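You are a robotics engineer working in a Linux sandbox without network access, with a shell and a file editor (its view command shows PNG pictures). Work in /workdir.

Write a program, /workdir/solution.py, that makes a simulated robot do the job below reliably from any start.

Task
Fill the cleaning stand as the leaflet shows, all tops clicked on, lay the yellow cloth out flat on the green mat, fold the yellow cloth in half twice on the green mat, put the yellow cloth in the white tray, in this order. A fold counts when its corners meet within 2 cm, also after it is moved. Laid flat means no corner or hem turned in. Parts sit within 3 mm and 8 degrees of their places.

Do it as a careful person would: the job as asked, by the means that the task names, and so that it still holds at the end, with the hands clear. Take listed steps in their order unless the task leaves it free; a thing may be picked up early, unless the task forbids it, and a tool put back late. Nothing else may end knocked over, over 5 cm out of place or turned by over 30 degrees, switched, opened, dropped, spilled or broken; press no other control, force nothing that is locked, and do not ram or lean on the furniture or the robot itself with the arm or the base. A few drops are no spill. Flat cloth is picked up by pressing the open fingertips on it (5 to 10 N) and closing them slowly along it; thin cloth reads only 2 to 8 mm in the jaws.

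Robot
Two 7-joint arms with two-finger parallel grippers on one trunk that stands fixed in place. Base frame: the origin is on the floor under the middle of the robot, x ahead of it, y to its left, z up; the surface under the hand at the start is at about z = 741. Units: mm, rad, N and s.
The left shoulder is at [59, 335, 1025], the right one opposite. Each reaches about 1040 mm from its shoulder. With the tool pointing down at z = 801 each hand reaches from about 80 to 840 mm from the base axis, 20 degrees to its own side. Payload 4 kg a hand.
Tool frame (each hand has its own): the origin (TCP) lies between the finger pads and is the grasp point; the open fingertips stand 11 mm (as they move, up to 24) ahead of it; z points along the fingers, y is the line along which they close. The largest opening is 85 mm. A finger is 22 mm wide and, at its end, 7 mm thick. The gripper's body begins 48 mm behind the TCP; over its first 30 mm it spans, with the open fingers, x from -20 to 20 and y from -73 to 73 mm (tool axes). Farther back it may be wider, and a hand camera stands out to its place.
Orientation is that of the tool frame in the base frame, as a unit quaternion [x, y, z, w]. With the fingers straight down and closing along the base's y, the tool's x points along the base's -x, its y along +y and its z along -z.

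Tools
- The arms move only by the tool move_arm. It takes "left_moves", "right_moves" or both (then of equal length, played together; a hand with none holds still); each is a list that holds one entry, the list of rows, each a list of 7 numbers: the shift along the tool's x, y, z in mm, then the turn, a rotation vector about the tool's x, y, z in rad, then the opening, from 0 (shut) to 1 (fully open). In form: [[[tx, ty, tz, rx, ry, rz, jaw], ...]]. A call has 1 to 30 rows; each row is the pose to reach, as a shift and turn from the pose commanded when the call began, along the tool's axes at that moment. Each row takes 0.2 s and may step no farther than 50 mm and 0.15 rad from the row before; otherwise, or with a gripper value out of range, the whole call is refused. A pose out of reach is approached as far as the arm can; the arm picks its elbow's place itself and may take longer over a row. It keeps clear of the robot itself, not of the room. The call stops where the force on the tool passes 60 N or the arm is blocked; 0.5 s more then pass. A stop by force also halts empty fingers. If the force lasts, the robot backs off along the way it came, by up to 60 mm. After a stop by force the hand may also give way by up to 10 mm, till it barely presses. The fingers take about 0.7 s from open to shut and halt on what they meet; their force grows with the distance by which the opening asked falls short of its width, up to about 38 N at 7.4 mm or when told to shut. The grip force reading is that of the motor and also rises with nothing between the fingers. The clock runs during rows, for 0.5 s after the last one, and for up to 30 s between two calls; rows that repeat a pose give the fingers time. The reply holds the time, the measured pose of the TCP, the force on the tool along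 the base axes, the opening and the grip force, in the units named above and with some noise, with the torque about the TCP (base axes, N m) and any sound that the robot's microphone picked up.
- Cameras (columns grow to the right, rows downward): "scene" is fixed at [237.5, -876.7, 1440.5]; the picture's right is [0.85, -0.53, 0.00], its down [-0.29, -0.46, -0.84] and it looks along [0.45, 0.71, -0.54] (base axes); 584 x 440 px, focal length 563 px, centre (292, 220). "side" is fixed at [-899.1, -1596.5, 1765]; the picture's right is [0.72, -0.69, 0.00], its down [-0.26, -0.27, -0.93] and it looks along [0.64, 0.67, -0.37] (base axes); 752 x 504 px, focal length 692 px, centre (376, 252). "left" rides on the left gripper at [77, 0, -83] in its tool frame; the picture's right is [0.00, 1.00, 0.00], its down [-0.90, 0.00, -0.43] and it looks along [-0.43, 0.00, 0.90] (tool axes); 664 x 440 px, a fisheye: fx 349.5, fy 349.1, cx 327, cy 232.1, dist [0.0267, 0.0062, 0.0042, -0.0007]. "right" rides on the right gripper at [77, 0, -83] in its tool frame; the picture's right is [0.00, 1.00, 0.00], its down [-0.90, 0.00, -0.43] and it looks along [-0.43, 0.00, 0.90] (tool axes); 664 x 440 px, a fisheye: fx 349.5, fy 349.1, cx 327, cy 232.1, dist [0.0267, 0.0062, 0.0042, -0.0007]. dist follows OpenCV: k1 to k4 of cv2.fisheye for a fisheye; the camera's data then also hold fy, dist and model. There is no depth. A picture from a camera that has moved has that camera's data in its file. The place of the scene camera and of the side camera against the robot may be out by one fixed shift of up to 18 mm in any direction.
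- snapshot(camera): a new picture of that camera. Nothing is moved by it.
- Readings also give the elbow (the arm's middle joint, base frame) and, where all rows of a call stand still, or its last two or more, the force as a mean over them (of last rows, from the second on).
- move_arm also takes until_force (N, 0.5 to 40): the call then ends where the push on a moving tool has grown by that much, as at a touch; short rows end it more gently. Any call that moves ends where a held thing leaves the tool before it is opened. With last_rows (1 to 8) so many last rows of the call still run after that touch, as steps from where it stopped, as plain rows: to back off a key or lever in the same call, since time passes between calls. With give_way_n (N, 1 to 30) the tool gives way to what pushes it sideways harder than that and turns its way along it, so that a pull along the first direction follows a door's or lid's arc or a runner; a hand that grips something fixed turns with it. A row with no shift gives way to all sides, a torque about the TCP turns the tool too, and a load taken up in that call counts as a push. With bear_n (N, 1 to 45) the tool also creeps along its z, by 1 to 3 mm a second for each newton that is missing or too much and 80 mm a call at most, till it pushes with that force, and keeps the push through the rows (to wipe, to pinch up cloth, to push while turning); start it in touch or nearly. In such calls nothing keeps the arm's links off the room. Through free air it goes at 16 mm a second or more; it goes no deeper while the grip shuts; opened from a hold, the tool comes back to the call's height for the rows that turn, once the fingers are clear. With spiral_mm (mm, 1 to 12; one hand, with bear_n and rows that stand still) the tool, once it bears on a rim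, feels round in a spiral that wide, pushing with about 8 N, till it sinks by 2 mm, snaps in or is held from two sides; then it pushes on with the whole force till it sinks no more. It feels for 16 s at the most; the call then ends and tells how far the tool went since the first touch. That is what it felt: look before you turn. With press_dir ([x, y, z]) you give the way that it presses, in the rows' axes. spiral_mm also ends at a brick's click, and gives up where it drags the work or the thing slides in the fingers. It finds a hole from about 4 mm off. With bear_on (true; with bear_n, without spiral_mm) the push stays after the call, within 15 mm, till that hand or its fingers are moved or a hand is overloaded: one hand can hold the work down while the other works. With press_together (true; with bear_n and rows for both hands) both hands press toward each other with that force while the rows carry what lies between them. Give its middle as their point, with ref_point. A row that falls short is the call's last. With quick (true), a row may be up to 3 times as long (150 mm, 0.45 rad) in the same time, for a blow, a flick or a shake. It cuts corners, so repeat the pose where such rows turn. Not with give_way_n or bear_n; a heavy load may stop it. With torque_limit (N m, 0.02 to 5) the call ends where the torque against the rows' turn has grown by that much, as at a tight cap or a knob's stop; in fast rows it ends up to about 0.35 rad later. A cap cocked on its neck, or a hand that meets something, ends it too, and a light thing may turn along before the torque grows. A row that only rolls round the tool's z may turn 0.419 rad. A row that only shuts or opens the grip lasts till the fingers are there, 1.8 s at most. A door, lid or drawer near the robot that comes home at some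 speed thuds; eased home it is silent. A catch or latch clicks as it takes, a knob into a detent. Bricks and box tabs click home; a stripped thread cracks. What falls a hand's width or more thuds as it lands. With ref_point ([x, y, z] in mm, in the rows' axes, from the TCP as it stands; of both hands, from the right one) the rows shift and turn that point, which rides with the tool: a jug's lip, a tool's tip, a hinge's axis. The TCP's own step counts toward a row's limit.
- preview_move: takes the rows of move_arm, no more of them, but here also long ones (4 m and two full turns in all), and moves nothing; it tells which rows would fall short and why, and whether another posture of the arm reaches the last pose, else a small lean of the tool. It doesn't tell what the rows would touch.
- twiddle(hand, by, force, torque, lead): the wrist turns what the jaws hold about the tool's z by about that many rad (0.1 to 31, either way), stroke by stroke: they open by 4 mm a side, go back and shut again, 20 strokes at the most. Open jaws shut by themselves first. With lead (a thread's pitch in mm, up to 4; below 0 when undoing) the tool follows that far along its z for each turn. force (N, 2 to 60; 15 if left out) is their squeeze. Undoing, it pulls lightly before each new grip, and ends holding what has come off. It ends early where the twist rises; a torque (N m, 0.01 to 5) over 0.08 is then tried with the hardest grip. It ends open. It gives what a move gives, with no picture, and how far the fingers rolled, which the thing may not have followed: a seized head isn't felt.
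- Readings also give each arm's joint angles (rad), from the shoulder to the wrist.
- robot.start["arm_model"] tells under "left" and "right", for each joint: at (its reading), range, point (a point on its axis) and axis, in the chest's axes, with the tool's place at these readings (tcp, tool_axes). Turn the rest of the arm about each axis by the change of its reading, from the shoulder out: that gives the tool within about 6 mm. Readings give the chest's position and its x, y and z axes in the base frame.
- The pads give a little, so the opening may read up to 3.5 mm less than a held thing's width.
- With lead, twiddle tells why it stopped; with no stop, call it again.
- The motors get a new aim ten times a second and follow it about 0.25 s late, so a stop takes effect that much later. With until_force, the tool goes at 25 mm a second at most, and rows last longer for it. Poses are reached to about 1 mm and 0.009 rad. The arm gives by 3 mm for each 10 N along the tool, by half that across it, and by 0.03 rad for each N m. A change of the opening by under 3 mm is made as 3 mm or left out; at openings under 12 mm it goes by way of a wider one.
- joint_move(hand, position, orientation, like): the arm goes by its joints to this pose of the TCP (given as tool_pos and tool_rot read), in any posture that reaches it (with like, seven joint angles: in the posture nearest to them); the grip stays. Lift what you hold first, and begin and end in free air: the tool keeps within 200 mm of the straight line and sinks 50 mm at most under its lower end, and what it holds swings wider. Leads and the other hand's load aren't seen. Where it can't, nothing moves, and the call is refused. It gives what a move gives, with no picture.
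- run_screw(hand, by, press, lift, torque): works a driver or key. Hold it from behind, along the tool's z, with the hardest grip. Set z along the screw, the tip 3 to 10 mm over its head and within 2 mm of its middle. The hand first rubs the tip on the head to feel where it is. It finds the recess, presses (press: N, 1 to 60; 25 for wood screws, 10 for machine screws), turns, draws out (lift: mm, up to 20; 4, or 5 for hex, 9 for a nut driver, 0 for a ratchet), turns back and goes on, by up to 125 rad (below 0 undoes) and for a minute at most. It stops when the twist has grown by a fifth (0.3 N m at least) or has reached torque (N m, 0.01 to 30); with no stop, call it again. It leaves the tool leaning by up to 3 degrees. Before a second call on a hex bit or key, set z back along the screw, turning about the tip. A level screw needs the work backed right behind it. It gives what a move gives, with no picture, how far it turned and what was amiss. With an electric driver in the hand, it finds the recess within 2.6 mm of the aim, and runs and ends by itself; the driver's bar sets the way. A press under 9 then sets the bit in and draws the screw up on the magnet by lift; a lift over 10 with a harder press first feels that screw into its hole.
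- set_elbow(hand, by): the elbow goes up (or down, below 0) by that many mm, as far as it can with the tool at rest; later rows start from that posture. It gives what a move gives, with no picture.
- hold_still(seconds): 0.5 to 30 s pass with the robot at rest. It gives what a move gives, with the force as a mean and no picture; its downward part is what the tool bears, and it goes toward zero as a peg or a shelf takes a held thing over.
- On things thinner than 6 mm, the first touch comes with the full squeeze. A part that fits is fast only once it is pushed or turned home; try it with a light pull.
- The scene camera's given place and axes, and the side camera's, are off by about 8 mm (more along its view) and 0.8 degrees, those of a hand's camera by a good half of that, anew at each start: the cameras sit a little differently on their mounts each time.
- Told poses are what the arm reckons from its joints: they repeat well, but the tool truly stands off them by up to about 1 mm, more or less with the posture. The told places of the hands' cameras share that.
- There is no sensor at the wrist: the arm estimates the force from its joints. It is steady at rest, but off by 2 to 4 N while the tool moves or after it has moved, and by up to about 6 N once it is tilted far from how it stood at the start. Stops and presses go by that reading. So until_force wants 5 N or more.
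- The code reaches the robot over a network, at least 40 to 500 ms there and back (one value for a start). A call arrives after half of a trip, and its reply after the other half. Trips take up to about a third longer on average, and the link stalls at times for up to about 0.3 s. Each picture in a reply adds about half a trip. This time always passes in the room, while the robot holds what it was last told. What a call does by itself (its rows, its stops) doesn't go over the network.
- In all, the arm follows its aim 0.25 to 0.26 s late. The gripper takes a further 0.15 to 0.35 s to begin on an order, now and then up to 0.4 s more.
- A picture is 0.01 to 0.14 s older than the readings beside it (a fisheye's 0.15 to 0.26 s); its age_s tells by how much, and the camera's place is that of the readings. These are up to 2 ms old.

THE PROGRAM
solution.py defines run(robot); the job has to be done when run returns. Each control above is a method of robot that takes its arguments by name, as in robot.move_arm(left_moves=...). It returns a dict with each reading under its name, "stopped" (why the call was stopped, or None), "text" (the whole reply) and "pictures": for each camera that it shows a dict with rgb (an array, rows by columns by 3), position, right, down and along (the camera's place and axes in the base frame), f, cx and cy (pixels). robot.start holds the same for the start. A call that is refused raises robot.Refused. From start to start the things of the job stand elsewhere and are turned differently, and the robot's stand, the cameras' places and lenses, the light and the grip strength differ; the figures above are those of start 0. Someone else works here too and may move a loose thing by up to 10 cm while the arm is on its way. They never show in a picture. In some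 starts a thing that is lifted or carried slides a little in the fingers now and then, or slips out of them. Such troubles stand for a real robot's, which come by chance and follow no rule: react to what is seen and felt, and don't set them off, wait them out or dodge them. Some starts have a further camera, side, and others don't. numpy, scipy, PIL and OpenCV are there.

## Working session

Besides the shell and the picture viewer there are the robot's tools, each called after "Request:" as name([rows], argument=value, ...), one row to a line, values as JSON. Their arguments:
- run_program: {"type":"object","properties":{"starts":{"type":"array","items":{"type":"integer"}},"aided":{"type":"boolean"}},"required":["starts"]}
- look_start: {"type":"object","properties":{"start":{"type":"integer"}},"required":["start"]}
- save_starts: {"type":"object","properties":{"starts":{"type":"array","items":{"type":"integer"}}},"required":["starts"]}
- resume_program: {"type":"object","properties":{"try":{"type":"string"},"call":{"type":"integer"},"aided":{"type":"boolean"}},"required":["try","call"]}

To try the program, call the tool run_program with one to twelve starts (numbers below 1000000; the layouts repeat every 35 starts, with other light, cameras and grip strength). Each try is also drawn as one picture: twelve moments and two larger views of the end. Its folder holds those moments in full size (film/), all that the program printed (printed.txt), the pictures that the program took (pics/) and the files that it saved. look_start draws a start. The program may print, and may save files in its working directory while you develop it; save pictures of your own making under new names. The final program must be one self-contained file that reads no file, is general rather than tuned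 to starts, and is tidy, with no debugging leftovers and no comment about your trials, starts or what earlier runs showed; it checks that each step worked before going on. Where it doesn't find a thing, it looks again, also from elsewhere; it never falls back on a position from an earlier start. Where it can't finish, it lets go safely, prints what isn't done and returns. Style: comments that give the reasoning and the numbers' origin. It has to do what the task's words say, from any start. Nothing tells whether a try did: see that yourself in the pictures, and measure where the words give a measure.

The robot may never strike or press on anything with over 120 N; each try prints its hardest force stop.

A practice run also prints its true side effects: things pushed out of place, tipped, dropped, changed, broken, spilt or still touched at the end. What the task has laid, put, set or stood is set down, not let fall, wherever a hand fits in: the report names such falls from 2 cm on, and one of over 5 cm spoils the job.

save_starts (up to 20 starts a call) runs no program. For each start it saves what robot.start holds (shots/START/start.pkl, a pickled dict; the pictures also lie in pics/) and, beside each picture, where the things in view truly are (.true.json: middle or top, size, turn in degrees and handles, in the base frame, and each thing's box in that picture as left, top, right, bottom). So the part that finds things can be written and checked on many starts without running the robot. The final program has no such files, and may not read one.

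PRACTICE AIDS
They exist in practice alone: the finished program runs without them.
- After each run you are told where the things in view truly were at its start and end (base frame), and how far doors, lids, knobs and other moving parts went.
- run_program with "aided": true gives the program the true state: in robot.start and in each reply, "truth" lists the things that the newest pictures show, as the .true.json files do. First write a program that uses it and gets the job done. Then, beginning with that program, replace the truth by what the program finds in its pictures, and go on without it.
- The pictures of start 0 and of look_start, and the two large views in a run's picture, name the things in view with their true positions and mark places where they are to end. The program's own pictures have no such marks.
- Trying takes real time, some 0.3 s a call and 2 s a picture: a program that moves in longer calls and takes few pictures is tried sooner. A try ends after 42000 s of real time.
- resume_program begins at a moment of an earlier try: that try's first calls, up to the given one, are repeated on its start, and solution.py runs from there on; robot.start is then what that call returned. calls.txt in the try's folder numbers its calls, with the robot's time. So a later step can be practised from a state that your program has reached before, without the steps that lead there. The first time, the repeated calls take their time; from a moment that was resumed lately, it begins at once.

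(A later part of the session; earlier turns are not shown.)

Request:
run_program(starts=[111,113,99,104,93,65,84,130,91,73,72,87], aided=true)

```text
start 111: the program ran to its end; ended at 1291 s after 563 calls; force stops 0; side effects: none; picture: runs/075_start111/film.png
truly, at the start (base frame, mm): screen spray bottle middle [504.0, 434.0, 782.0], turned 89.0 degrees; dust blower bulb middle [366.0, 471.0, 778.0], turned 40.0 degrees; glue remover bottle middle [538.0, 341.0, 772.0], turned -165.0 degrees; swab tube middle [519.0, 384.0, 775.0], turned 31.0 degrees; lens brush middle [431.0, 240.0, 772.0], turned -79.0 degrees; spray cap middle [427.0, 297.0, 751.0], turned -102.0 degrees; blower nozzle middle [362.0, 274.0, 746.0], turned 88.0 degrees; dropper cap middle [523.0, 284.0, 747.0], turned -70.0 degrees; swab cap middle [436.0, 351.0, 747.0], turned -8.0 degrees; yellow cloth middle [480.0, -315.0, 755.0], its own corners [[561.0, -291.0, 747.0], [533.0, -370.0, 740.0], [409.0, -331.0, 739.0], [401.0, -211.0, 739.0]], 31% lying open; green mat top [581.0, 25.0, 740.0], turned -85.0 degrees; tray top [737.0, -344.0, 742.0], turned -87.0 degrees; cleaning stand middle [625.0, 359.0, 753.0], turned -85.0 degrees; white tray middle [737.0, -344.0, 750.0], turned -87.0 degrees
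truly, at the end (base frame, mm): screen spray bottle middle [618.0, 434.0, 790.0], turned 88.0 degrees; dust blower bulb middle [624.0, 382.0, 786.0], turned 40.0 degrees; glue remover bottle middle [627.0, 333.0, 780.0], turned -164.0 degrees; swab tube middle [629.0, 299.0, 783.0], turned 30.0 degrees; lens brush middle [631.0, 269.0, 780.0], turned -78.0 degrees; spray cap middle [618.0, 434.0, 825.0], turned -101.0 degrees; blower nozzle middle [624.0, 382.0, 840.0], turned 67.0 degrees; dropper cap middle [627.0, 333.0, 809.0], turned 69.0 degrees; swab cap middle [629.0, 299.0, 815.0], turned -9.0 degrees; yellow cloth middle [732.0, -343.0, 746.0], its own corners [[659.0, -278.0, 743.0], [665.0, -272.0, 749.0], [663.0, -272.0, 748.0], [659.0, -276.0, 744.0]], 25% lying open; green mat top [581.0, 25.0, 740.0], turned -85.0 degrees; tray top [737.0, -344.0, 742.0], turned -87.0 degrees; teal mailer left inner wall middle [566.0, -590.0, 739.0], turned to 0.0 degrees (shut 90.0, open 0.0); teal mailer left front ear middle [474.0, -681.0, 739.0], turned to -0.0 degrees (shut 90.0, open 0.0); teal mailer left wall top middle [569.0, -628.0, 739.0], turned to 0.0 degrees (shut 90.0, open 0.0); teal mailer left outer wall middle [572.0, -665.0, 739.0], turned to 0.0 degrees (shut 90.0, open 0.0)
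truly, parts that move: teal mailer left inner wall turns from 90 (shut) to 0 (open) degrees: 0 at the start, 0 to 0 on the way, 0 at the end; teal mailer left front ear turns from 90 (shut) to 0 (open) degrees: -0 at the start, -0 to -0 on the way, -0 at the end; teal mailer left wall top turns from 90 (shut) to 0 (open) degrees: 0 at the start, 0 to 0 on the way, 0 at the end; teal mailer left outer wall turns from 90 (shut) to 0 (open) degrees: 0 at the start, 0 to 0 on the way, 0 at the end; teal mailer left back ear turns from 90 (shut) to 0 (open) degrees: 0 at the start, 0 to 0 on the way, 0 at the end; teal mailer left lid wing turns from 90 (shut) to 0 (open) degrees: 0 at the start, 0 to 0 on the way, 0 at the end
real 2639 s; Done.

start 113: the program ran to its end; ended at 1519 s after 588 calls; force stops 0; side effects: none; picture: runs/075_start113/film.png
truly, at the start (base frame, mm): screen spray bottle middle [467.0, 432.0, 780.0], turned -62.0 degrees; dust blower bulb middle [555.0, 476.0, 776.0], turned -126.0 degrees; glue remover bottle middle [453.0, 381.0, 770.0], turned -95.0 degrees; swab tube middle [534.0, 419.0, 773.0], turned 174.0 degrees; lens brush middle [518.0, 337.0, 770.0], turned -111.0 degrees; spray cap middle [632.0, 564.0, 749.0], turned 165.0 degrees; blower nozzle middle [403.0, 457.0, 744.0], turned 156.0 degrees; dropper cap middle [428.0, 506.0, 744.0], turned -87.0 degrees; swab cap middle [401.0, 329.0, 745.0], turned 140.0 degrees; yellow cloth middle [404.0, -278.0, 753.0], its own corners [[491.0, -264.0, 744.0], [449.0, -336.0, 736.0], [324.0, -280.0, 736.0], [343.0, -167.0, 736.0]], 31% lying open; green mat top [584.0, 97.0, 738.0], turned -96.0 degrees; tray top [845.0, -238.0, 740.0], turned -84.0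 degrees; cleaning stand middle [690.0, 417.0, 751.0], turned -96.0 degrees; white tray middle [845.0, -238.0, 748.0], turned -84.0 degrees
truly, at the end (base frame, mm): screen spray bottle middle [699.0, 493.0, 788.0], turned -87.0 degrees; dust blower bulb middle [693.0, 440.0, 784.0], turned -124.0 degrees; glue remover bottle middle [687.0, 393.0, 778.0], turned -86.0 degrees; swab tube middle [684.0, 359.0, 781.0], turned 173.0 degrees; lens brush middle [679.0, 329.0, 778.0], turned -111.0 degrees; spray cap middle [699.0, 493.0, 823.0], turned 163.0 degrees; blower nozzle middle [693.0, 440.0, 838.0], turned 67.0 degrees; dropper cap middle [687.0, 393.0, 806.0], turned 95.0 degrees; swab cap middle [684.0, 359.0, 813.0], turned 128.0 degrees; yellow cloth middle [846.0, -232.0, 744.0], its own corners [[778.0, -163.0, 740.0], [783.0, -157.0, 748.0], [781.0, -154.0, 746.0], [778.0, -163.0, 742.0]], 26% lying open; green mat top [584.0, 97.0, 738.0], turned -96.0 degrees; tray top [845.0, -238.0, 740.0], turned -84.0 degrees; teal mailer left inner wall middle [452.0, -504.0, 737.0], turned to 0.0 degrees (shut 90.0, open 0.0); teal mailer left wall top middle [448.0, -541.0, 737.0], turned to 0.0 degrees (shut 90.0, open 0.0); teal mailer left outer wall middle [443.0, -578.0, 737.0], turned to 0.0 degrees (shut 90.0, open 0.0); teal mailer left front ear middle [343.0, -575.0, 737.0], turned to -0.0 degrees (shut 90.0, open 0.0)
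truly, parts that move: teal mailer left inner wall turns from 90 (shut) to 0 (open) degrees: 0 at the start, 0 to 0 on the way, 0 at the end; teal mailer left wall top turns from 90 (shut) to 0 (open) degrees: 0 at the start, 0 to 0 on the way, 0 at the end; teal mailer left outer wall turns from 90 (shut) to 0 (open) degrees: 0 at the start, 0 to 0 on the way, 0 at the end; teal mailer left front ear turns from 90 (shut) to 0 (open) degrees: -0 at the start, -0 to -0 on the way, -0 at the end; teal mailer left back ear turns from 90 (shut) to 0 (open) degrees: 0 at the start, 0 to 0 on the way, 0 at the end; teal mailer left lid wing turns from 90 (shut) to 0 (open) degrees: 0 at the start, 0 to 0 on the way, 0 at the end
real 2433 s; Done.

start 99: the program ran to its end; ended at 1370 s after 562 calls; force stops 0; side effects: none; picture: runs/075_start99/film.png
truly, at the start (base frame, mm): screen spray bottle middle [560.0, 422.0, 789.0], turned -122.0 degrees; dust blower bulb middle [367.0, 205.0, 786.0], turned 138.0 degrees; glue remover bottle middle [454.0, 434.0, 779.0], turned 0.0 degrees; swab tube middle [522.0, 200.0, 782.0], turned -94.0 degrees; lens brush middle [425.0, 263.0, 780.0], turned -134.0 degrees; spray cap middle [603.0, 248.0, 758.0], turned 43.0 degrees; blower nozzle middle [588.0, 331.0, 753.0], turned 163.0 degrees; dropper cap middle [470.0, 222.0, 754.0], turned 84.0 degrees; swab cap middle [470.0, 387.0, 754.0], turned -40.0 degrees; yellow cloth middle [444.0, -417.0, 762.0], its own corners [[529.0, -385.0, 746.0], [506.0, -467.0, 747.0], [374.0, -437.0, 746.0], [349.0, -326.0, 746.0]], 31% lying open; green mat top [570.0, -34.0, 747.0], turned -96.0 degrees; tray top [756.0, -412.0, 749.0], turned -107.0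 degrees; cleaning stand middle [675.0, 287.0, 760.0], turned -96.0 degrees; white tray middle [756.0, -412.0, 758.0], turned -107.0 degrees
truly, at the end (base frame, mm): screen spray bottle middle [683.0, 363.0, 797.0], turned -123.0 degrees; dust blower bulb middle [678.0, 309.0, 794.0], turned 136.0 degrees; glue remover bottle middle [673.0, 262.0, 787.0], turned 1.0 degrees; swab tube middle [668.0, 228.0, 790.0], turned -94.0 degrees; lens brush middle [665.0, 198.0, 788.0], turned -134.0 degrees; spray cap middle [683.0, 363.0, 832.0], turned -37.0 degrees; dropper cap middle [673.0, 262.0, 816.0], turned 64.0 degrees; swab cap middle [668.0, 228.0, 822.0], turned -41.0 degrees; yellow cloth middle [735.0, -406.0, 753.0], its own corners [[672.0, -334.0, 763.0], [675.0, -331.0, 764.0], [678.0, -330.0, 764.0], [671.0, -336.0, 760.0]], 26% lying open; green mat top [570.0, -34.0, 747.0], turned -96.0 degrees; tray top [756.0, -412.0, 749.0], turned -107.0 degrees; teal mailer left inner wall middle [440.0, -635.0, 747.0], turned to 0.0 degrees (shut 90.0, open 0.0); teal mailer left wall top middle [436.0, -672.0, 747.0], turned to 0.0 degrees (shut 90.0, open 0.0); teal mailer left outer wall middle [432.0, -710.0, 747.0], turned to 0.0 degrees (shut 90.0, open 0.0); teal mailer left front ear middle [332.0, -707.0, 747.0], turned to -0.0 degrees (shut 90.0, open 0.0); teal mailer left back ear middle [530.0, -729.0, 747.0], turned to 0.0 degrees (shut 90.0, open 0.0)
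truly, parts that move: teal mailer left inner wall turns from 90 (shut) to 0 (open) degrees: 0 at the start, 0 to 0 on the way, 0 at the end; teal mailer left wall top turns from 90 (shut) to 0 (open) degrees: 0 at the start, 0 to 0 on the way, 0 at the end; teal mailer left outer wall turns from 90 (shut) to 0 (open) degrees: 0 at the start, 0 to 0 on the way, 0 at the end; teal mailer left front ear turns from 90 (shut) to 0 (open) degrees: -0 at the start, -0 to -0 on the way, -0 at the end; teal mailer left back ear turns from 90 (shut) to 0 (open) degrees: 0 at the start, 0 to 0 on the way, 0 at the end; teal mailer left lid wing turns from 90 (shut) to 0 (open) degrees: 0 at the start, 0 to 0 on the way, 0 at the end
real 2614 s; Done.

start 104: the program ran to its end; ended at 1277 s after 548 calls; force stops 0; side effects: none; picture: runs/075_start104/film.png
truly, at the start (base frame, mm): screen spray bottle middle [358.0, 433.0, 794.0], turned 78.0 degrees; dust blower bulb middle [351.0, 515.0, 790.0], turned 54.0 degrees; glue remover bottle middle [548.0, 365.0, 783.0], turned -46.0 degrees; swab tube middle [351.0, 345.0, 786.0], turned 133.0 degrees; lens brush middle [415.0, 354.0, 784.0], turned -101.0 degrees; spray cap middle [429.0, 510.0, 762.0], turned 168.0 degrees; blower nozzle middle [544.0, 459.0, 757.0], turned -99.0 degrees; dropper cap middle [487.0, 334.0, 758.0], turned 158.0 degrees; swab cap middle [424.0, 394.0, 758.0], turned -18.0 degrees; yellow cloth middle [528.0, -239.0, 767.0], its own corners [[609.0, -187.0, 750.0], [599.0, -276.0, 751.0], [468.0, -269.0, 752.0], [416.0, -164.0, 750.0]], 30% lying open; green mat top [576.0, 101.0, 752.0], turned -85.0 degrees; tray top [802.0, -235.0, 753.0], turned -68.0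 degrees; cleaning stand middle [619.0, 436.0, 764.0], turned -85.0 degrees
truly, at the end (base frame, mm): screen spray bottle middle [612.0, 511.0, 801.0], turned 79.0 degrees; dust blower bulb middle [618.0, 458.0, 798.0], turned 57.0 degrees; glue remover bottle middle [620.0, 411.0, 791.0], turned -49.0 degrees; swab tube middle [623.0, 375.0, 794.0], turned 156.0 degrees; lens brush middle [626.0, 346.0, 792.0], turned -101.0 degrees; spray cap middle [612.0, 511.0, 837.0], turned 168.0 degrees; blower nozzle middle [618.0, 458.0, 852.0], turned 73.0 degrees; dropper cap middle [620.0, 411.0, 820.0], turned 86.0 degrees; swab cap middle [623.0, 375.0, 827.0], turned -17.0 degrees; yellow cloth middle [782.0, -232.0, 759.0], its own corners [[692.0, -189.0, 756.0], [702.0, -175.0, 756.0], [709.0, -175.0, 759.0], [691.0, -196.0, 754.0]], 27% lying open; green mat top [576.0, 101.0, 752.0], turned -85.0 degrees; tray top [802.0, -235.0, 753.0], turned -68.0 degrees; teal mailer left front ear middle [469.0, -605.0, 751.0], turned to -0.0 degrees (shut 90.0, open 0.0); teal mailer left inner wall middle [562.0, -514.0, 751.0], turned to 0.0 degrees (shut 90.0, open 0.0); teal mailer left wall top middle [565.0, -551.0, 751.0], turned to 0.0 degrees (shut 90.0, open 0.0); teal mailer left outer wall middle [568.0, -589.0, 751.0], turned to 0.0 degrees (shut 90.0, open 0.0)
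truly, parts that move: teal mailer left front ear turns from 90 (shut) to 0 (open) degrees: -0 at the start, -0 to -0 on the way, -0 at the end; teal mailer left inner wall turns from 90 (shut) to 0 (open) degrees: 0 at the start, 0 to 0 on the way, 0 at the end; teal mailer left wall top turns from 90 (shut) to 0 (open) degrees: 0 at the start, 0 to 0 on the way, 0 at the end; teal mailer left outer wall turns from 90 (shut) to 0 (open) degrees: 0 at the start, 0 to 0 on the way, 0 at the end; teal mailer left back ear turns from 90 (shut) to 0 (open) degrees: 0 at the start, 0 to 0 on the way, 0 at the end; teal mailer left lid wing turns from 90 (shut) to 0 (open) degrees: 0 at the start, 0 to 0 on the way, 0 at the end
real 2503 s; Done.

start 93: the program ran to its end; ended at 1125 s after 555 calls; force stops 0; side effects: none; picture: runs/075_start93/film.png
truly, at the start (base frame, mm): screen spray bottle middle [517.0, 191.0, 792.0], turned 61.0 degrees; dust blower bulb middle [480.0, 337.0, 789.0], turned 113.0 degrees; glue remover bottle middle [544.0, 317.0, 782.0], turned -52.0 degrees; swab tube middle [432.0, 444.0, 785.0], turned -113.0 degrees; lens brush middle [507.0, 243.0, 783.0], turned -63.0 degrees; spray cap middle [586.0, 366.0, 761.0], turned 15.0 degrees; blower nozzle middle [438.0, 237.0, 756.0], turned -33.0 degrees; dropper cap middle [483.0, 422.0, 757.0], turned 59.0 degrees; swab cap middle [534.0, 426.0, 757.0], turned 155.0 degrees; yellow cloth middle [443.0, -399.0, 767.0], its own corners [[528.0, -368.0, 749.0], [504.0, -449.0, 750.0], [367.0, -429.0, 749.0], [366.0, -291.0, 751.0]], 31% lying open; green mat top [589.0, -37.0, 750.0], turned -94.0 degrees; tray top [687.0, -427.0, 752.0], turned -80.0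 degrees; cleaning stand middle [680.0, 288.0, 763.0], turned -94.0 degrees
truly, at the end (base frame, mm): screen spray bottle middle [684.0, 363.0, 800.0], turned 60.0 degrees; dust blower bulb middle [681.0, 310.0, 797.0], turned 99.0 degrees; glue remover bottle middle [678.0, 263.0, 790.0], turned -51.0 degrees; swab tube middle [675.0, 228.0, 793.0], turned -115.0 degrees; lens brush middle [674.0, 198.0, 791.0], turned -63.0 degrees; spray cap middle [684.0, 363.0, 835.0], turned 14.0 degrees; blower nozzle middle [681.0, 310.0, 850.0], turned 60.0 degrees; dropper cap middle [678.0, 263.0, 819.0], turned 67.0 degrees; swab cap middle [675.0, 228.0, 825.0], turned 108.0 degrees; yellow cloth middle [683.0, -427.0, 757.0], its own corners [[608.0, -364.0, 753.0], [611.0, -361.0, 758.0], [609.0, -361.0, 756.0], [608.0, -363.0, 755.0]], 25% lying open; green mat top [589.0, -37.0, 750.0], turned -94.0 degrees; tray top [687.0, -427.0, 752.0], turned -80.0 degrees; teal mailer left inner wall middle [486.0, -644.0, 750.0], turned to 0.0 degrees (shut 90.0, open 0.0); teal mailer left wall top middle [483.0, -681.0, 750.0], turned to 0.0 degrees (shut 90.0, open 0.0); teal mailer left front ear middle [381.0, -720.0, 750.0], turned to -0.0 degrees (shut 90.0, open 0.0); teal mailer left outer wall middle [481.0, -719.0, 750.0], turned to 0.0 degrees (shut 90.0, open 0.0)
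truly, parts that move: teal mailer left inner wall turns from 90 (shut) to 0 (open) degrees: 0 at the start, 0 to 0 on the way, 0 at the end; teal mailer left wall top turns from 90 (shut) to 0 (open) degrees: 0 at the start, 0 to 0 on the way, 0 at the end; teal mailer left front ear turns from 90 (shut) to 0 (open) degrees: -0 at the start, -0 to -0 on the way, -0 at the end; teal mailer left outer wall turns from 90 (shut) to 0 (open) degrees: 0 at the start, 0 to 0 on the way, 0 at the end; teal mailer left back ear turns from 90 (shut) to 0 (open) degrees: 0 at the start, 0 to 0 on the way, 0 at the end; teal mailer left lid wing turns from 90 (shut) to 0 (open) degrees: 0 at the start, 0 to 0 on the way, 0 at the end
real 2084 s; Done.

start 65: the program ran to its end; ended at 948 s after 369 calls; force stops 0; side effects: none; picture: runs/075_start65/film.png
truly, at the start (base frame, mm): screen spray bottle middle [368.0, 294.0, 791.0], turned 98.0 degrees; dust blower bulb middle [471.0, 392.0, 787.0], turned -80.0 degrees; glue remover bottle middle [567.0, 281.0, 781.0], turned 156.0 degrees; swab tube middle [506.0, 281.0, 784.0], turned -24.0 degrees; lens brush middle [462.0, 289.0, 781.0], turned -61.0 degrees; spray cap middle [529.0, 404.0, 760.0], turned -82.0 degrees; blower nozzle middle [706.0, 435.0, 755.0], turned 137.0 degrees; dropper cap middle [482.0, 476.0, 756.0], turned -176.0 degrees; swab cap middle [349.0, 404.0, 756.0], turned -161.0 degrees; yellow cloth middle [533.0, -325.0, 765.0], its own corners [[613.0, -289.0, 748.0], [596.0, -372.0, 749.0], [455.0, -341.0, 748.0], [435.0, -233.0, 748.0]], 29% lying open; green mat top [569.0, 17.0, 749.0], turned -88.0 degrees; tray top [865.0, -278.0, 751.0], turned -65.0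 degrees; cleaning stand middle [627.0, 350.0, 762.0], turned -88.0 degrees; white tray middle [865.0, -278.0, 759.0], turned -65.0 degrees
truly, at the end (base frame, mm): screen spray bottle middle [623.0, 425.0, 799.0], turned 99.0 degrees; dust blower bulb middle [624.0, 371.0, 795.0], turned -80.0 degrees; glue remover bottle middle [626.0, 324.0, 789.0], turned 75.0 degrees; swab tube middle [628.0, 290.0, 792.0], turned -59.0 degrees; lens brush middle [628.0, 260.0, 789.0], turned -61.0 degrees; spray cap middle [623.0, 425.0, 834.0], turned -59.0 degrees; blower nozzle middle [727.0, 502.0, 753.0], turned -180.0 degrees; dropper cap middle [626.0, 324.0, 818.0], turned -130.0 degrees; swab cap middle [628.0, 290.0, 824.0], turned -162.0 degrees; yellow cloth middle [533.0, -325.0, 765.0], its own corners [[613.0, -289.0, 748.0], [596.0, -372.0, 749.0], [455.0, -341.0, 748.0], [435.0, -233.0, 748.0]], 29% lying open; green mat top [569.0, 17.0, 749.0], turned -88.0 degrees; tray top [865.0, -278.0, 751.0], turned -65.0 degrees; teal mailer left inner wall middle [527.0, -596.0, 748.0], turned to 0.0 degrees (shut 90.0, open 0.0); teal mailer left wall top middle [529.0, -634.0, 748.0], turned to 0.0 degrees (shut 90.0, open 0.0); teal mailer left front ear middle [431.0, -683.0, 748.0], turned to -0.0 degrees (shut 90.0, open 0.0); teal mailer left outer wall middle [530.0, -672.0, 748.0], turned to 0.0 degrees (shut 90.0, open 0.0)
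truly, parts that move: teal mailer left inner wall turns from 90 (shut) to 0 (open) degrees: 0 at the start, 0 to 0 on the way, 0 at the end; teal mailer left wall top turns from 90 (shut) to 0 (open) degrees: 0 at the start, 0 to 0 on the way, 0 at the end; teal mailer left front ear turns from 90 (shut) to 0 (open) degrees: -0 at the start, -0 to -0 on the way, -0 at the end; teal mailer left outer wall turns from 90 (shut) to 0 (open) degrees: 0 at the start, 0 to 0 on the way, 0 at the end
real 950 s; Not done: fill the cleaning stand; spread, fold and put away the yellow cloth. Reason: there is no way to grip the blower nozzle.

start 84: the program ran to its end; ended at 1345 s after 571 calls; force stops 0; side effects: none; picture: runs/075_start84/film.png
truly, at the start (base frame, mm): screen spray bottle middle [520.0, 434.0, 789.0], turned -106.0 degrees; dust blower bulb middle [482.0, 291.0, 785.0], turned 106.0 degrees; glue remover bottle middle [515.0, 374.0, 779.0], turned -64.0 degrees; swab tube middle [385.0, 281.0, 782.0], turned 9.0 degrees; lens brush middle [569.0, 314.0, 779.0], turned -76.0 degrees; spray cap middle [402.0, 366.0, 758.0], turned 95.0 degrees; blower nozzle middle [454.0, 438.0, 753.0], turned -30.0 degrees; dropper cap middle [365.0, 503.0, 754.0], turned 97.0 degrees; swab cap middle [508.0, 482.0, 754.0], turned 86.0 degrees; yellow cloth middle [518.0, -348.0, 763.0], its own corners [[597.0, -316.0, 746.0], [571.0, -398.0, 747.0], [443.0, -370.0, 746.0], [438.0, -243.0, 746.0]], 31% lying open; green mat top [575.0, 53.0, 747.0], turned -89.0 degrees; tray top [740.0, -292.0, 749.0], turned -66.0 degrees; cleaning stand middle [642.0, 383.0, 760.0], turned -89.0 degrees
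truly, at the end (base frame, mm): screen spray bottle middle [642.0, 459.0, 797.0], turned -107.0 degrees; dust blower bulb middle [642.0, 406.0, 793.0], turned 108.0 degrees; glue remover bottle middle [641.0, 358.0, 787.0], turned -62.0 degrees; swab tube middle [641.0, 323.0, 790.0], turned 8.0 degrees; lens brush middle [642.0, 293.0, 787.0], turned -42.0 degrees; spray cap middle [642.0, 459.0, 832.0], turned 95.0 degrees; blower nozzle middle [642.0, 406.0, 847.0], turned -110.0 degrees; dropper cap middle [641.0, 358.0, 816.0], turned 71.0 degrees; swab cap middle [641.0, 323.0, 822.0], turned 85.0 degrees; yellow cloth middle [734.0, -289.0, 754.0], its own corners [[648.0, -242.0, 750.0], [652.0, -237.0, 755.0], [649.0, -236.0, 753.0], [649.0, -241.0, 752.0]], 25% lying open; green mat top [575.0, 53.0, 747.0], turned -89.0 degrees; tray top [740.0, -292.0, 749.0], turned -66.0 degrees; teal mailer left inner wall middle [516.0, -560.0, 746.0], turned to 0.0 degrees (shut 90.0, open 0.0); teal mailer left wall top middle [516.0, -597.0, 746.0], turned to 0.0 degrees (shut 90.0, open 0.0); teal mailer left front ear middle [417.0, -644.0, 746.0], turned to -0.0 degrees (shut 90.0, open 0.0); teal mailer left outer wall middle [517.0, -635.0, 746.0], turned to 0.0 degrees (shut 90.0, open 0.0)
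truly, parts that move: teal mailer left inner wall turns from 90 (shut) to 0 (open) degrees: 0 at the start, 0 to 0 on the way, 0 at the end; teal mailer left wall top turns from 90 (shut) to 0 (open) degrees: 0 at the start, 0 to 0 on the way, 0 at the end; teal mailer left front ear turns from 90 (shut) to 0 (open) degrees: -0 at the start, -0 to -0 on the way, -0 at the end; teal mailer left outer wall turns from 90 (shut) to 0 (open) degrees: 0 at the start, 0 to 0 on the way, 0 at the end; teal mailer left back ear turns from 90 (shut) to 0 (open) degrees: 0 at the start, 0 to 0 on the way, 0 at the end; teal mailer left lid wing turns from 90 (shut) to 0 (open) degrees: 0 at the start, 0 to 0 on the way, 0 at the end
real 2767 s; Done.

start 130: the program ran to its end; ended at 1934 s after 757 calls; force stops 0; side effects: none; picture: runs/075_start130/film.png
truly, at the start (base frame, mm): screen spray bottle middle [577.0, 452.0, 777.0], turned -69.0 degrees; dust blower bulb middle [643.0, 503.0, 774.0], turned 159.0 degrees; glue remover bottle middle [581.0, 504.0, 767.0], turned -66.0 degrees; swab tube middle [596.0, 287.0, 770.0], turned 99.0 degrees; lens brush middle [640.0, 390.0, 768.0], turned -78.0 degrees; spray cap middle [508.0, 492.0, 746.0], turned 171.0 degrees; blower nozzle middle [546.0, 401.0, 741.0], turned -166.0 degrees; dropper cap middle [543.0, 294.0, 742.0], turned 41.0 degrees; swab cap middle [674.0, 428.0, 742.0], turned -74.0 degrees; yellow cloth middle [638.0, -362.0, 752.0], its own corners [[722.0, -338.0, 734.0], [688.0, -415.0, 735.0], [544.0, -385.0, 741.0], [566.0, -260.0, 734.0]], 27% lying open; green mat top [699.0, 51.0, 735.0], turned -86.0 degrees; tray top [1023.0, -204.0, 737.0], turned -110.0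 degrees; cleaning stand middle [746.0, 385.0, 748.0], turned -86.0 degrees
truly, at the end (base frame, mm): screen spray bottle middle [740.0, 459.0, 785.0], turned -70.0 degrees; dust blower bulb middle [744.0, 406.0, 782.0], turned 121.0 degrees; glue remover bottle middle [747.0, 358.0, 775.0], turned -65.0 degrees; swab tube middle [751.0, 324.0, 778.0], turned 100.0 degrees; lens brush middle [752.0, 294.0, 776.0], turned -78.0 degrees; spray cap middle [740.0, 459.0, 820.0], turned 171.0 degrees; blower nozzle middle [744.0, 406.0, 835.0], turned -96.0 degrees; dropper cap middle [747.0, 358.0, 804.0], turned 78.0 degrees; swab cap middle [751.0, 324.0, 810.0], turned -142.0 degrees; yellow cloth middle [628.0, 6.0, 737.0], its own corners [[754.0, 62.0, 739.0], [787.0, -81.0, 736.0], [517.0, -157.0, 736.0], [466.0, 62.0, 736.0]], 81% lying open; green mat top [699.0, 51.0, 735.0], turned -86.0 degrees; tray top [1023.0, -204.0, 737.0], turned -110.0 degrees; teal mailer left front ear middle [586.0, -654.0, 735.0], turned to -0.0 degrees (shut 90.0, open 0.0); teal mailer left inner wall middle [679.0, -564.0, 735.0], turned to 0.0 degrees (shut 90.0, open 0.0); teal mailer left wall top middle [682.0, -601.0, 735.0], turned to 0.0 degrees (shut 90.0, open 0.0)
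truly, parts that move: teal mailer left front ear turns from 90 (shut) to 0 (open) degrees: -0 at the start, -0 to -0 on the way, -0 at the end; teal mailer left inner wall turns from 90 (shut) to 0 (open) degrees: 0 at the start, 0 to 0 on the way, 0 at the end; teal mailer left wall top turns from 90 (shut) to 0 (open) degrees: 0 at the start, 0 to 0 on the way, 0 at the end; teal mailer left back ear turns from 90 (shut) to 0 (open) degrees: 0 at the start, 0 to 0 on the way, 0 at the end; teal mailer left outer wall turns from 90 (shut) to 0 (open) degrees: 0 at the start, 0 to 0 on the way, 0 at the end; teal mailer left lid wing turns from 90 (shut) to 0 (open) degrees: 0 at the start, 0 to 0 on the way, 0 at the end
real 4223 s; Not done: spread, fold and put away the yellow cloth. Reason: dev time limit.

start 91: the program ran to its end; ended at 1504 s after 609 calls; force stops 0; side effects: none; picture: runs/075_start91/film.png
truly, at the start (base frame, mm): screen spray bottle middle [461.0, 386.0, 787.0], turned 101.0 degrees; dust blower bulb middle [523.0, 490.0, 784.0], turned 164.0 degrees; glue remover bottle middle [591.0, 421.0, 777.0], turned 45.0 degrees; swab tube middle [518.0, 307.0, 780.0], turned 104.0 degrees; lens brush middle [576.0, 303.0, 778.0], turned -112.0 degrees; spray cap middle [649.0, 426.0, 756.0], turned -5.0 degrees; blower nozzle middle [498.0, 236.0, 751.0], turned 173.0 degrees; dropper cap middle [665.0, 497.0, 752.0], turned 150.0 degrees; swab cap middle [645.0, 314.0, 752.0], turned -93.0 degrees; yellow cloth middle [652.0, -413.0, 763.0], its own corners [[720.0, -364.0, 744.0], [729.0, -444.0, 744.0], [590.0, -457.0, 744.0], [637.0, -326.0, 763.0]], 23% lying open; green mat top [687.0, 8.0, 745.0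], turned -86.0 degrees; tray top [897.0, -335.0, 747.0], turned -100.0 degrees; cleaning stand middle [734.0, 342.0, 758.0], turned -86.0 degrees
truly, at the end (base frame, mm): screen spray bottle middle [729.0, 419.0, 795.0], turned 102.0 degrees; dust blower bulb middle [733.0, 365.0, 792.0], turned 47.0 degrees; glue remover bottle middle [736.0, 317.0, 785.0], turned 42.0 degrees; swab tube middle [738.0, 283.0, 788.0], turned 67.0 degrees; lens brush middle [740.0, 253.0, 786.0], turned -112.0 degrees; spray cap middle [729.0, 419.0, 830.0], turned -40.0 degrees; blower nozzle middle [733.0, 365.0, 845.0], turned -130.0 degrees; dropper cap middle [736.0, 317.0, 814.0], turned 52.0 degrees; swab cap middle [738.0, 283.0, 820.0], turned -96.0 degrees; yellow cloth middle [880.0, -333.0, 751.0], its own corners [[812.0, -257.0, 750.0], [808.0, -261.0, 749.0], [820.0, -261.0, 756.0], [816.0, -256.0, 754.0]], 27% lying open; green mat top [687.0, 8.0, 745.0], turned -86.0 degrees; tray top [897.0, -335.0, 747.0], turned -100.0 degrees; teal mailer left front ear middle [571.0, -696.0, 745.0], turned to -0.0 degrees (shut 90.0, open 0.0); teal mailer left inner wall middle [665.0, -606.0, 745.0], turned to 0.0 degrees (shut 90.0, open 0.0); teal mailer left wall top middle [668.0, -644.0, 745.0], turned to 0.0 degrees (shut 90.0, open 0.0)
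truly, parts that move: teal mailer left front ear turns from 90 (shut) to 0 (open) degrees: -0 at the start, -0 to -0 on the way, -0 at the end; teal mailer left inner wall turns from 90 (shut) to 0 (open) degrees: 0 at the start, 0 to 0 on the way, 0 at the end; teal mailer left wall top turns from 90 (shut) to 0 (open) degrees: 0 at the start, 0 to 0 on the way, 0 at the end; teal mailer left back ear turns from 90 (shut) to 0 (open) degrees: 0 at the start, 0 to 0 on the way, 0 at the end; teal mailer left outer wall turns from 90 (shut) to 0 (open) degrees: 0 at the start, 0 to 0 on the way, 0 at the end; teal mailer left lid wing turns from 90 (shut) to 0 (open) degrees: 0 at the start, 0 to 0 on the way, 0 at the end
real 2864 s; Done.

start 73: the program ran to its end; ended at 1302 s after 514 calls; force stops 0; side effects: none; picture: runs/075_start73/film.png
truly, at the start (base frame, mm): screen spray bottle middle [626.0, 523.0, 794.0], turned -57.0 degrees; dust blower bulb middle [513.0, 400.0, 790.0], turned -139.0 degrees; glue remover bottle middle [613.0, 465.0, 784.0], turned -98.0 degrees; swab tube middle [442.0, 405.0, 787.0], turned -31.0 degrees; lens brush middle [594.0, 351.0, 784.0], turned -121.0 degrees; spray cap middle [433.0, 309.0, 763.0], turned 65.0 degrees; blower nozzle middle [508.0, 323.0, 758.0], turned 141.0 degrees; dropper cap middle [546.0, 504.0, 758.0], turned -163.0 degrees; swab cap middle [587.0, 278.0, 759.0], turned 51.0 degrees; yellow cloth middle [577.0, -286.0, 769.0], its own corners [[658.0, -273.0, 751.0], [633.0, -355.0, 757.0], [512.0, -277.0, 751.0], [597.0, -187.0, 751.0]], 26% lying open; green mat top [669.0, 62.0, 752.0], turned -85.0 degrees; tray top [875.0, -299.0, 754.0], turned -96.0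 degrees; cleaning stand middle [708.0, 397.0, 765.0], turned -85.0 degrees
truly, at the end (base frame, mm): screen spray bottle middle [699.0, 472.0, 802.0], turned -57.0 degrees; dust blower bulb middle [706.0, 419.0, 798.0], turned -159.0 degrees; glue remover bottle middle [710.0, 371.0, 792.0], turned -133.0 degrees; swab tube middle [713.0, 336.0, 795.0], turned -31.0 degrees; lens brush middle [715.0, 307.0, 792.0], turned -121.0 degrees; spray cap middle [699.0, 472.0, 837.0], turned 64.0 degrees; blower nozzle middle [706.0, 419.0, 852.0], turned 76.0 degrees; dropper cap middle [710.0, 371.0, 820.0], turned -119.0 degrees; swab cap middle [713.0, 336.0, 827.0], turned 51.0 degrees; yellow cloth middle [874.0, -292.0, 759.0], its own corners [[816.0, -216.0, 755.0], [828.0, -206.0, 762.0], [827.0, -206.0, 760.0], [816.0, -213.0, 756.0]], 25% lying open; green mat top [669.0, 62.0, 752.0], turned -85.0 degrees; tray top [875.0, -299.0, 754.0], turned -96.0 degrees; teal mailer left front ear middle [573.0, -646.0, 751.0], turned to -0.0 degrees (shut 90.0, open 0.0); teal mailer left inner wall middle [664.0, -554.0, 751.0], turned to 0.0 degrees (shut 90.0, open 0.0); teal mailer left wall top middle [668.0, -591.0, 751.0], turned to 0.0 degrees (shut 90.0, open 0.0); teal mailer left outer wall middle [672.0, -628.0, 751.0], turned to 0.0 degrees (shut 90.0, open 0.0)
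truly, parts that move: teal mailer left front ear turns from 90 (shut) to 0 (open) degrees: -0 at the start, -0 to -0 on the way, -0 at the end; teal mailer left inner wall turns from 90 (shut) to 0 (open) degrees: 0 at the start, 0 to 0 on the way, 0 at the end; teal mailer left wall top turns from 90 (shut) to 0 (open) degrees: 0 at the start, 0 to 0 on the way, 0 at the end; teal mailer left outer wall turns from 90 (shut) to 0 (open) degrees: 0 at the start, 0 to 0 on the way, 0 at the end; teal mailer left back ear turns from 90 (shut) to 0 (open) degrees: 0 at the start, 0 to 0 on the way, 0 at the end; teal mailer left lid wing turns from 90 (shut) to 0 (open) degrees: 0 at the start, 0 to 0 on the way, 0 at the end
real 2313 s; Done.

start 72: the program ran to its end; ended at 1450 s after 627 calls; force stops 0; side effects: none; picture: runs/075_start72/film.png
truly, at the start (base frame, mm): screen spray bottle middle [498.0, 389.0, 786.0], turned -56.0 degrees; dust blower bulb middle [583.0, 349.0, 783.0], turned -86.0 degrees; glue remover bottle middle [502.0, 451.0, 776.0], turned -27.0 degrees; swab tube middle [458.0, 500.0, 779.0], turned -160.0 degrees; lens brush middle [522.0, 280.0, 777.0], turned -80.0 degrees; spray cap middle [598.0, 441.0, 755.0], turned -77.0 degrees; blower nozzle middle [514.0, 523.0, 750.0], turned -177.0 degrees; dropper cap middle [473.0, 311.0, 751.0], turned 106.0 degrees; swab cap middle [575.0, 289.0, 751.0], turned 1.0 degrees; yellow cloth middle [616.0, -276.0, 761.0], its own corners [[705.0, -249.0, 743.0], [658.0, -325.0, 743.0], [533.0, -290.0, 743.0], [615.0, -180.0, 743.0]], 29% lying open; green mat top [650.0, 62.0, 744.0], turned -85.0 degrees; tray top [901.0, -247.0, 746.0], turned -55.0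 degrees; cleaning stand middle [692.0, 397.0, 757.0], turned -85.0 degrees
truly, at the end (base frame, mm): screen spray bottle middle [686.0, 472.0, 794.0], turned -56.0 degrees; dust blower bulb middle [690.0, 419.0, 791.0], turned -89.0 degrees; glue remover bottle middle [695.0, 371.0, 784.0], turned -28.0 degrees; swab tube middle [698.0, 337.0, 787.0], turned -162.0 degrees; lens brush middle [700.0, 306.0, 785.0], turned -81.0 degrees; spray cap middle [686.0, 472.0, 829.0], turned -124.0 degrees; blower nozzle middle [691.0, 419.0, 844.0], turned -94.0 degrees; dropper cap middle [695.0, 371.0, 813.0], turned 172.0 degrees; swab cap middle [698.0, 337.0, 819.0], turned 0.0 degrees; yellow cloth middle [908.0, -245.0, 751.0], its own corners [[823.0, -201.0, 747.0], [823.0, -198.0, 753.0], [820.0, -196.0, 752.0], [822.0, -198.0, 750.0]], 26% lying open; green mat top [650.0, 62.0, 744.0], turned -85.0 degrees; tray top [901.0, -247.0, 746.0], turned -55.0 degrees; teal mailer left front ear middle [546.0, -644.0, 744.0], turned to -0.0 degrees (shut 90.0, open 0.0); teal mailer left inner wall middle [638.0, -553.0, 744.0], turned to 0.0 degrees (shut 90.0, open 0.0); teal mailer left wall top middle [641.0, -590.0, 744.0], turned to 0.0 degrees (shut 90.0, open 0.0); teal mailer left outer wall middle [644.0, -628.0, 744.0], turned to 0.0 degrees (shut 90.0, open 0.0)
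truly, parts that move: teal mailer left front ear turns from 90 (shut) to 0 (open) degrees: -0 at the start, -0 to -0 on the way, -0 at the end; teal mailer left inner wall turns from 90 (shut) to 0 (open) degrees: 0 at the start, 0 to 0 on the way, 0 at the end; teal mailer left wall top turns from 90 (shut) to 0 (open) degrees: 0 at the start, 0 to 0 on the way, 0 at the end; teal mailer left outer wall turns from 90 (shut) to 0 (open) degrees: 0 at the start, 0 to 0 on the way, 0 at the end; teal mailer left back ear turns from 90 (shut) to 0 (open) degrees: 0 at the start, 0 to 0 on the way, 0 at the end; teal mailer left lid wing turns from 90 (shut) to 0 (open) degrees: 0 at the start, 0 to 0 on the way, 0 at the end
real 2814 s; Done.

start 87: the program ran to its end; ended at 1342 s after 567 calls; force stops 0; side effects: none; picture: runs/075_start87/film.png
truly, at the start (base frame, mm): screen spray bottle middle [420.0, 368.0, 787.0], turned -84.0 degrees; dust blower bulb middle [569.0, 360.0, 783.0], turned -26.0 degrees; glue remover bottle middle [392.0, 537.0, 777.0], turned -6.0 degrees; swab tube middle [385.0, 313.0, 780.0], turned -66.0 degrees; lens brush middle [433.0, 312.0, 777.0], turned -75.0 degrees; spray cap middle [349.0, 480.0, 756.0], turned -73.0 degrees; blower nozzle middle [562.0, 419.0, 751.0], turned 25.0 degrees; dropper cap middle [463.0, 384.0, 751.0], turned 107.0 degrees; swab cap middle [529.0, 567.0, 752.0], turned 52.0 degrees; yellow cloth middle [553.0, -315.0, 762.0], its own corners [[619.0, -242.0, 744.0], [644.0, -332.0, 744.0], [503.0, -396.0, 744.0], [469.0, -258.0, 744.0]], 30% lying open; green mat top [609.0, 102.0, 745.0], turned -83.0 degrees; tray top [926.0, -136.0, 747.0], turned -116.0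 degrees; cleaning stand middle [640.0, 438.0, 758.0], turned -83.0 degrees
truly, at the end (base frame, mm): screen spray bottle middle [630.0, 514.0, 795.0], turned -83.0 degrees; dust blower bulb middle [637.0, 461.0, 791.0], turned -28.0 degrees; glue remover bottle middle [642.0, 414.0, 785.0], turned -5.0 degrees; swab tube middle [647.0, 378.0, 788.0], turned -101.0 degrees; lens brush middle [650.0, 350.0, 785.0], turned -74.0 degrees; spray cap middle [630.0, 514.0, 830.0], turned -71.0 degrees; dropper cap middle [642.0, 414.0, 813.0], turned -108.0 degrees; swab cap middle [647.0, 378.0, 820.0], turned 52.0 degrees; yellow cloth middle [933.0, -127.0, 751.0], its own corners [[903.0, -36.0, 748.0], [903.0, -34.0, 753.0], [905.0, -29.0, 751.0], [904.0, -32.0, 749.0]], 26% lying open; green mat top [609.0, 102.0, 745.0], turned -83.0 degrees; tray top [926.0, -136.0, 747.0], turned -116.0 degrees; teal mailer left front ear middle [526.0, -607.0, 744.0], turned to -0.0 degrees (shut 90.0, open 0.0); teal mailer left inner wall middle [615.0, -513.0, 744.0], turned to 0.0 degrees (shut 90.0, open 0.0); teal mailer left wall top middle [619.0, -550.0, 744.0], turned to 0.0 degrees (shut 90.0, open 0.0); teal mailer left outer wall middle [624.0, -588.0, 744.0], turned to 0.0 degrees (shut 90.0, open 0.0); teal mailer front wall middle [540.0, -741.0, 744.0], turned to 0.0 degrees (shut 90.0, open 0.0)
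truly, parts that move: teal mailer left front ear turns from 90 (shut) to 0 (open) degrees: -0 at the start, -0 to -0 on the way, -0 at the end; teal mailer left inner wall turns from 90 (shut) to 0 (open) degrees: 0 at the start, 0 to 0 on the way, 0 at the end; teal mailer left wall top turns from 90 (shut) to 0 (open) degrees: 0 at the start, 0 to 0 on the way, 0 at the end; teal mailer left outer wall turns from 90 (shut) to 0 (open) degrees: 0 at the start, 0 to 0 on the way, 0 at the end; teal mailer left back ear turns from 90 (shut) to 0 (open) degrees: 0 at the start, 0 to 0 on the way, 0 at the end; teal mailer left lid wing turns from 90 (shut) to 0 (open) degrees: 0 at the start, 0 to 0 on the way, 0 at the end; teal mailer front wall turns from 90 (shut) to 0 (open) degrees: 0 at the start, 0 to 0 on the way, 0 at the end
real 2854 s; Done.
```

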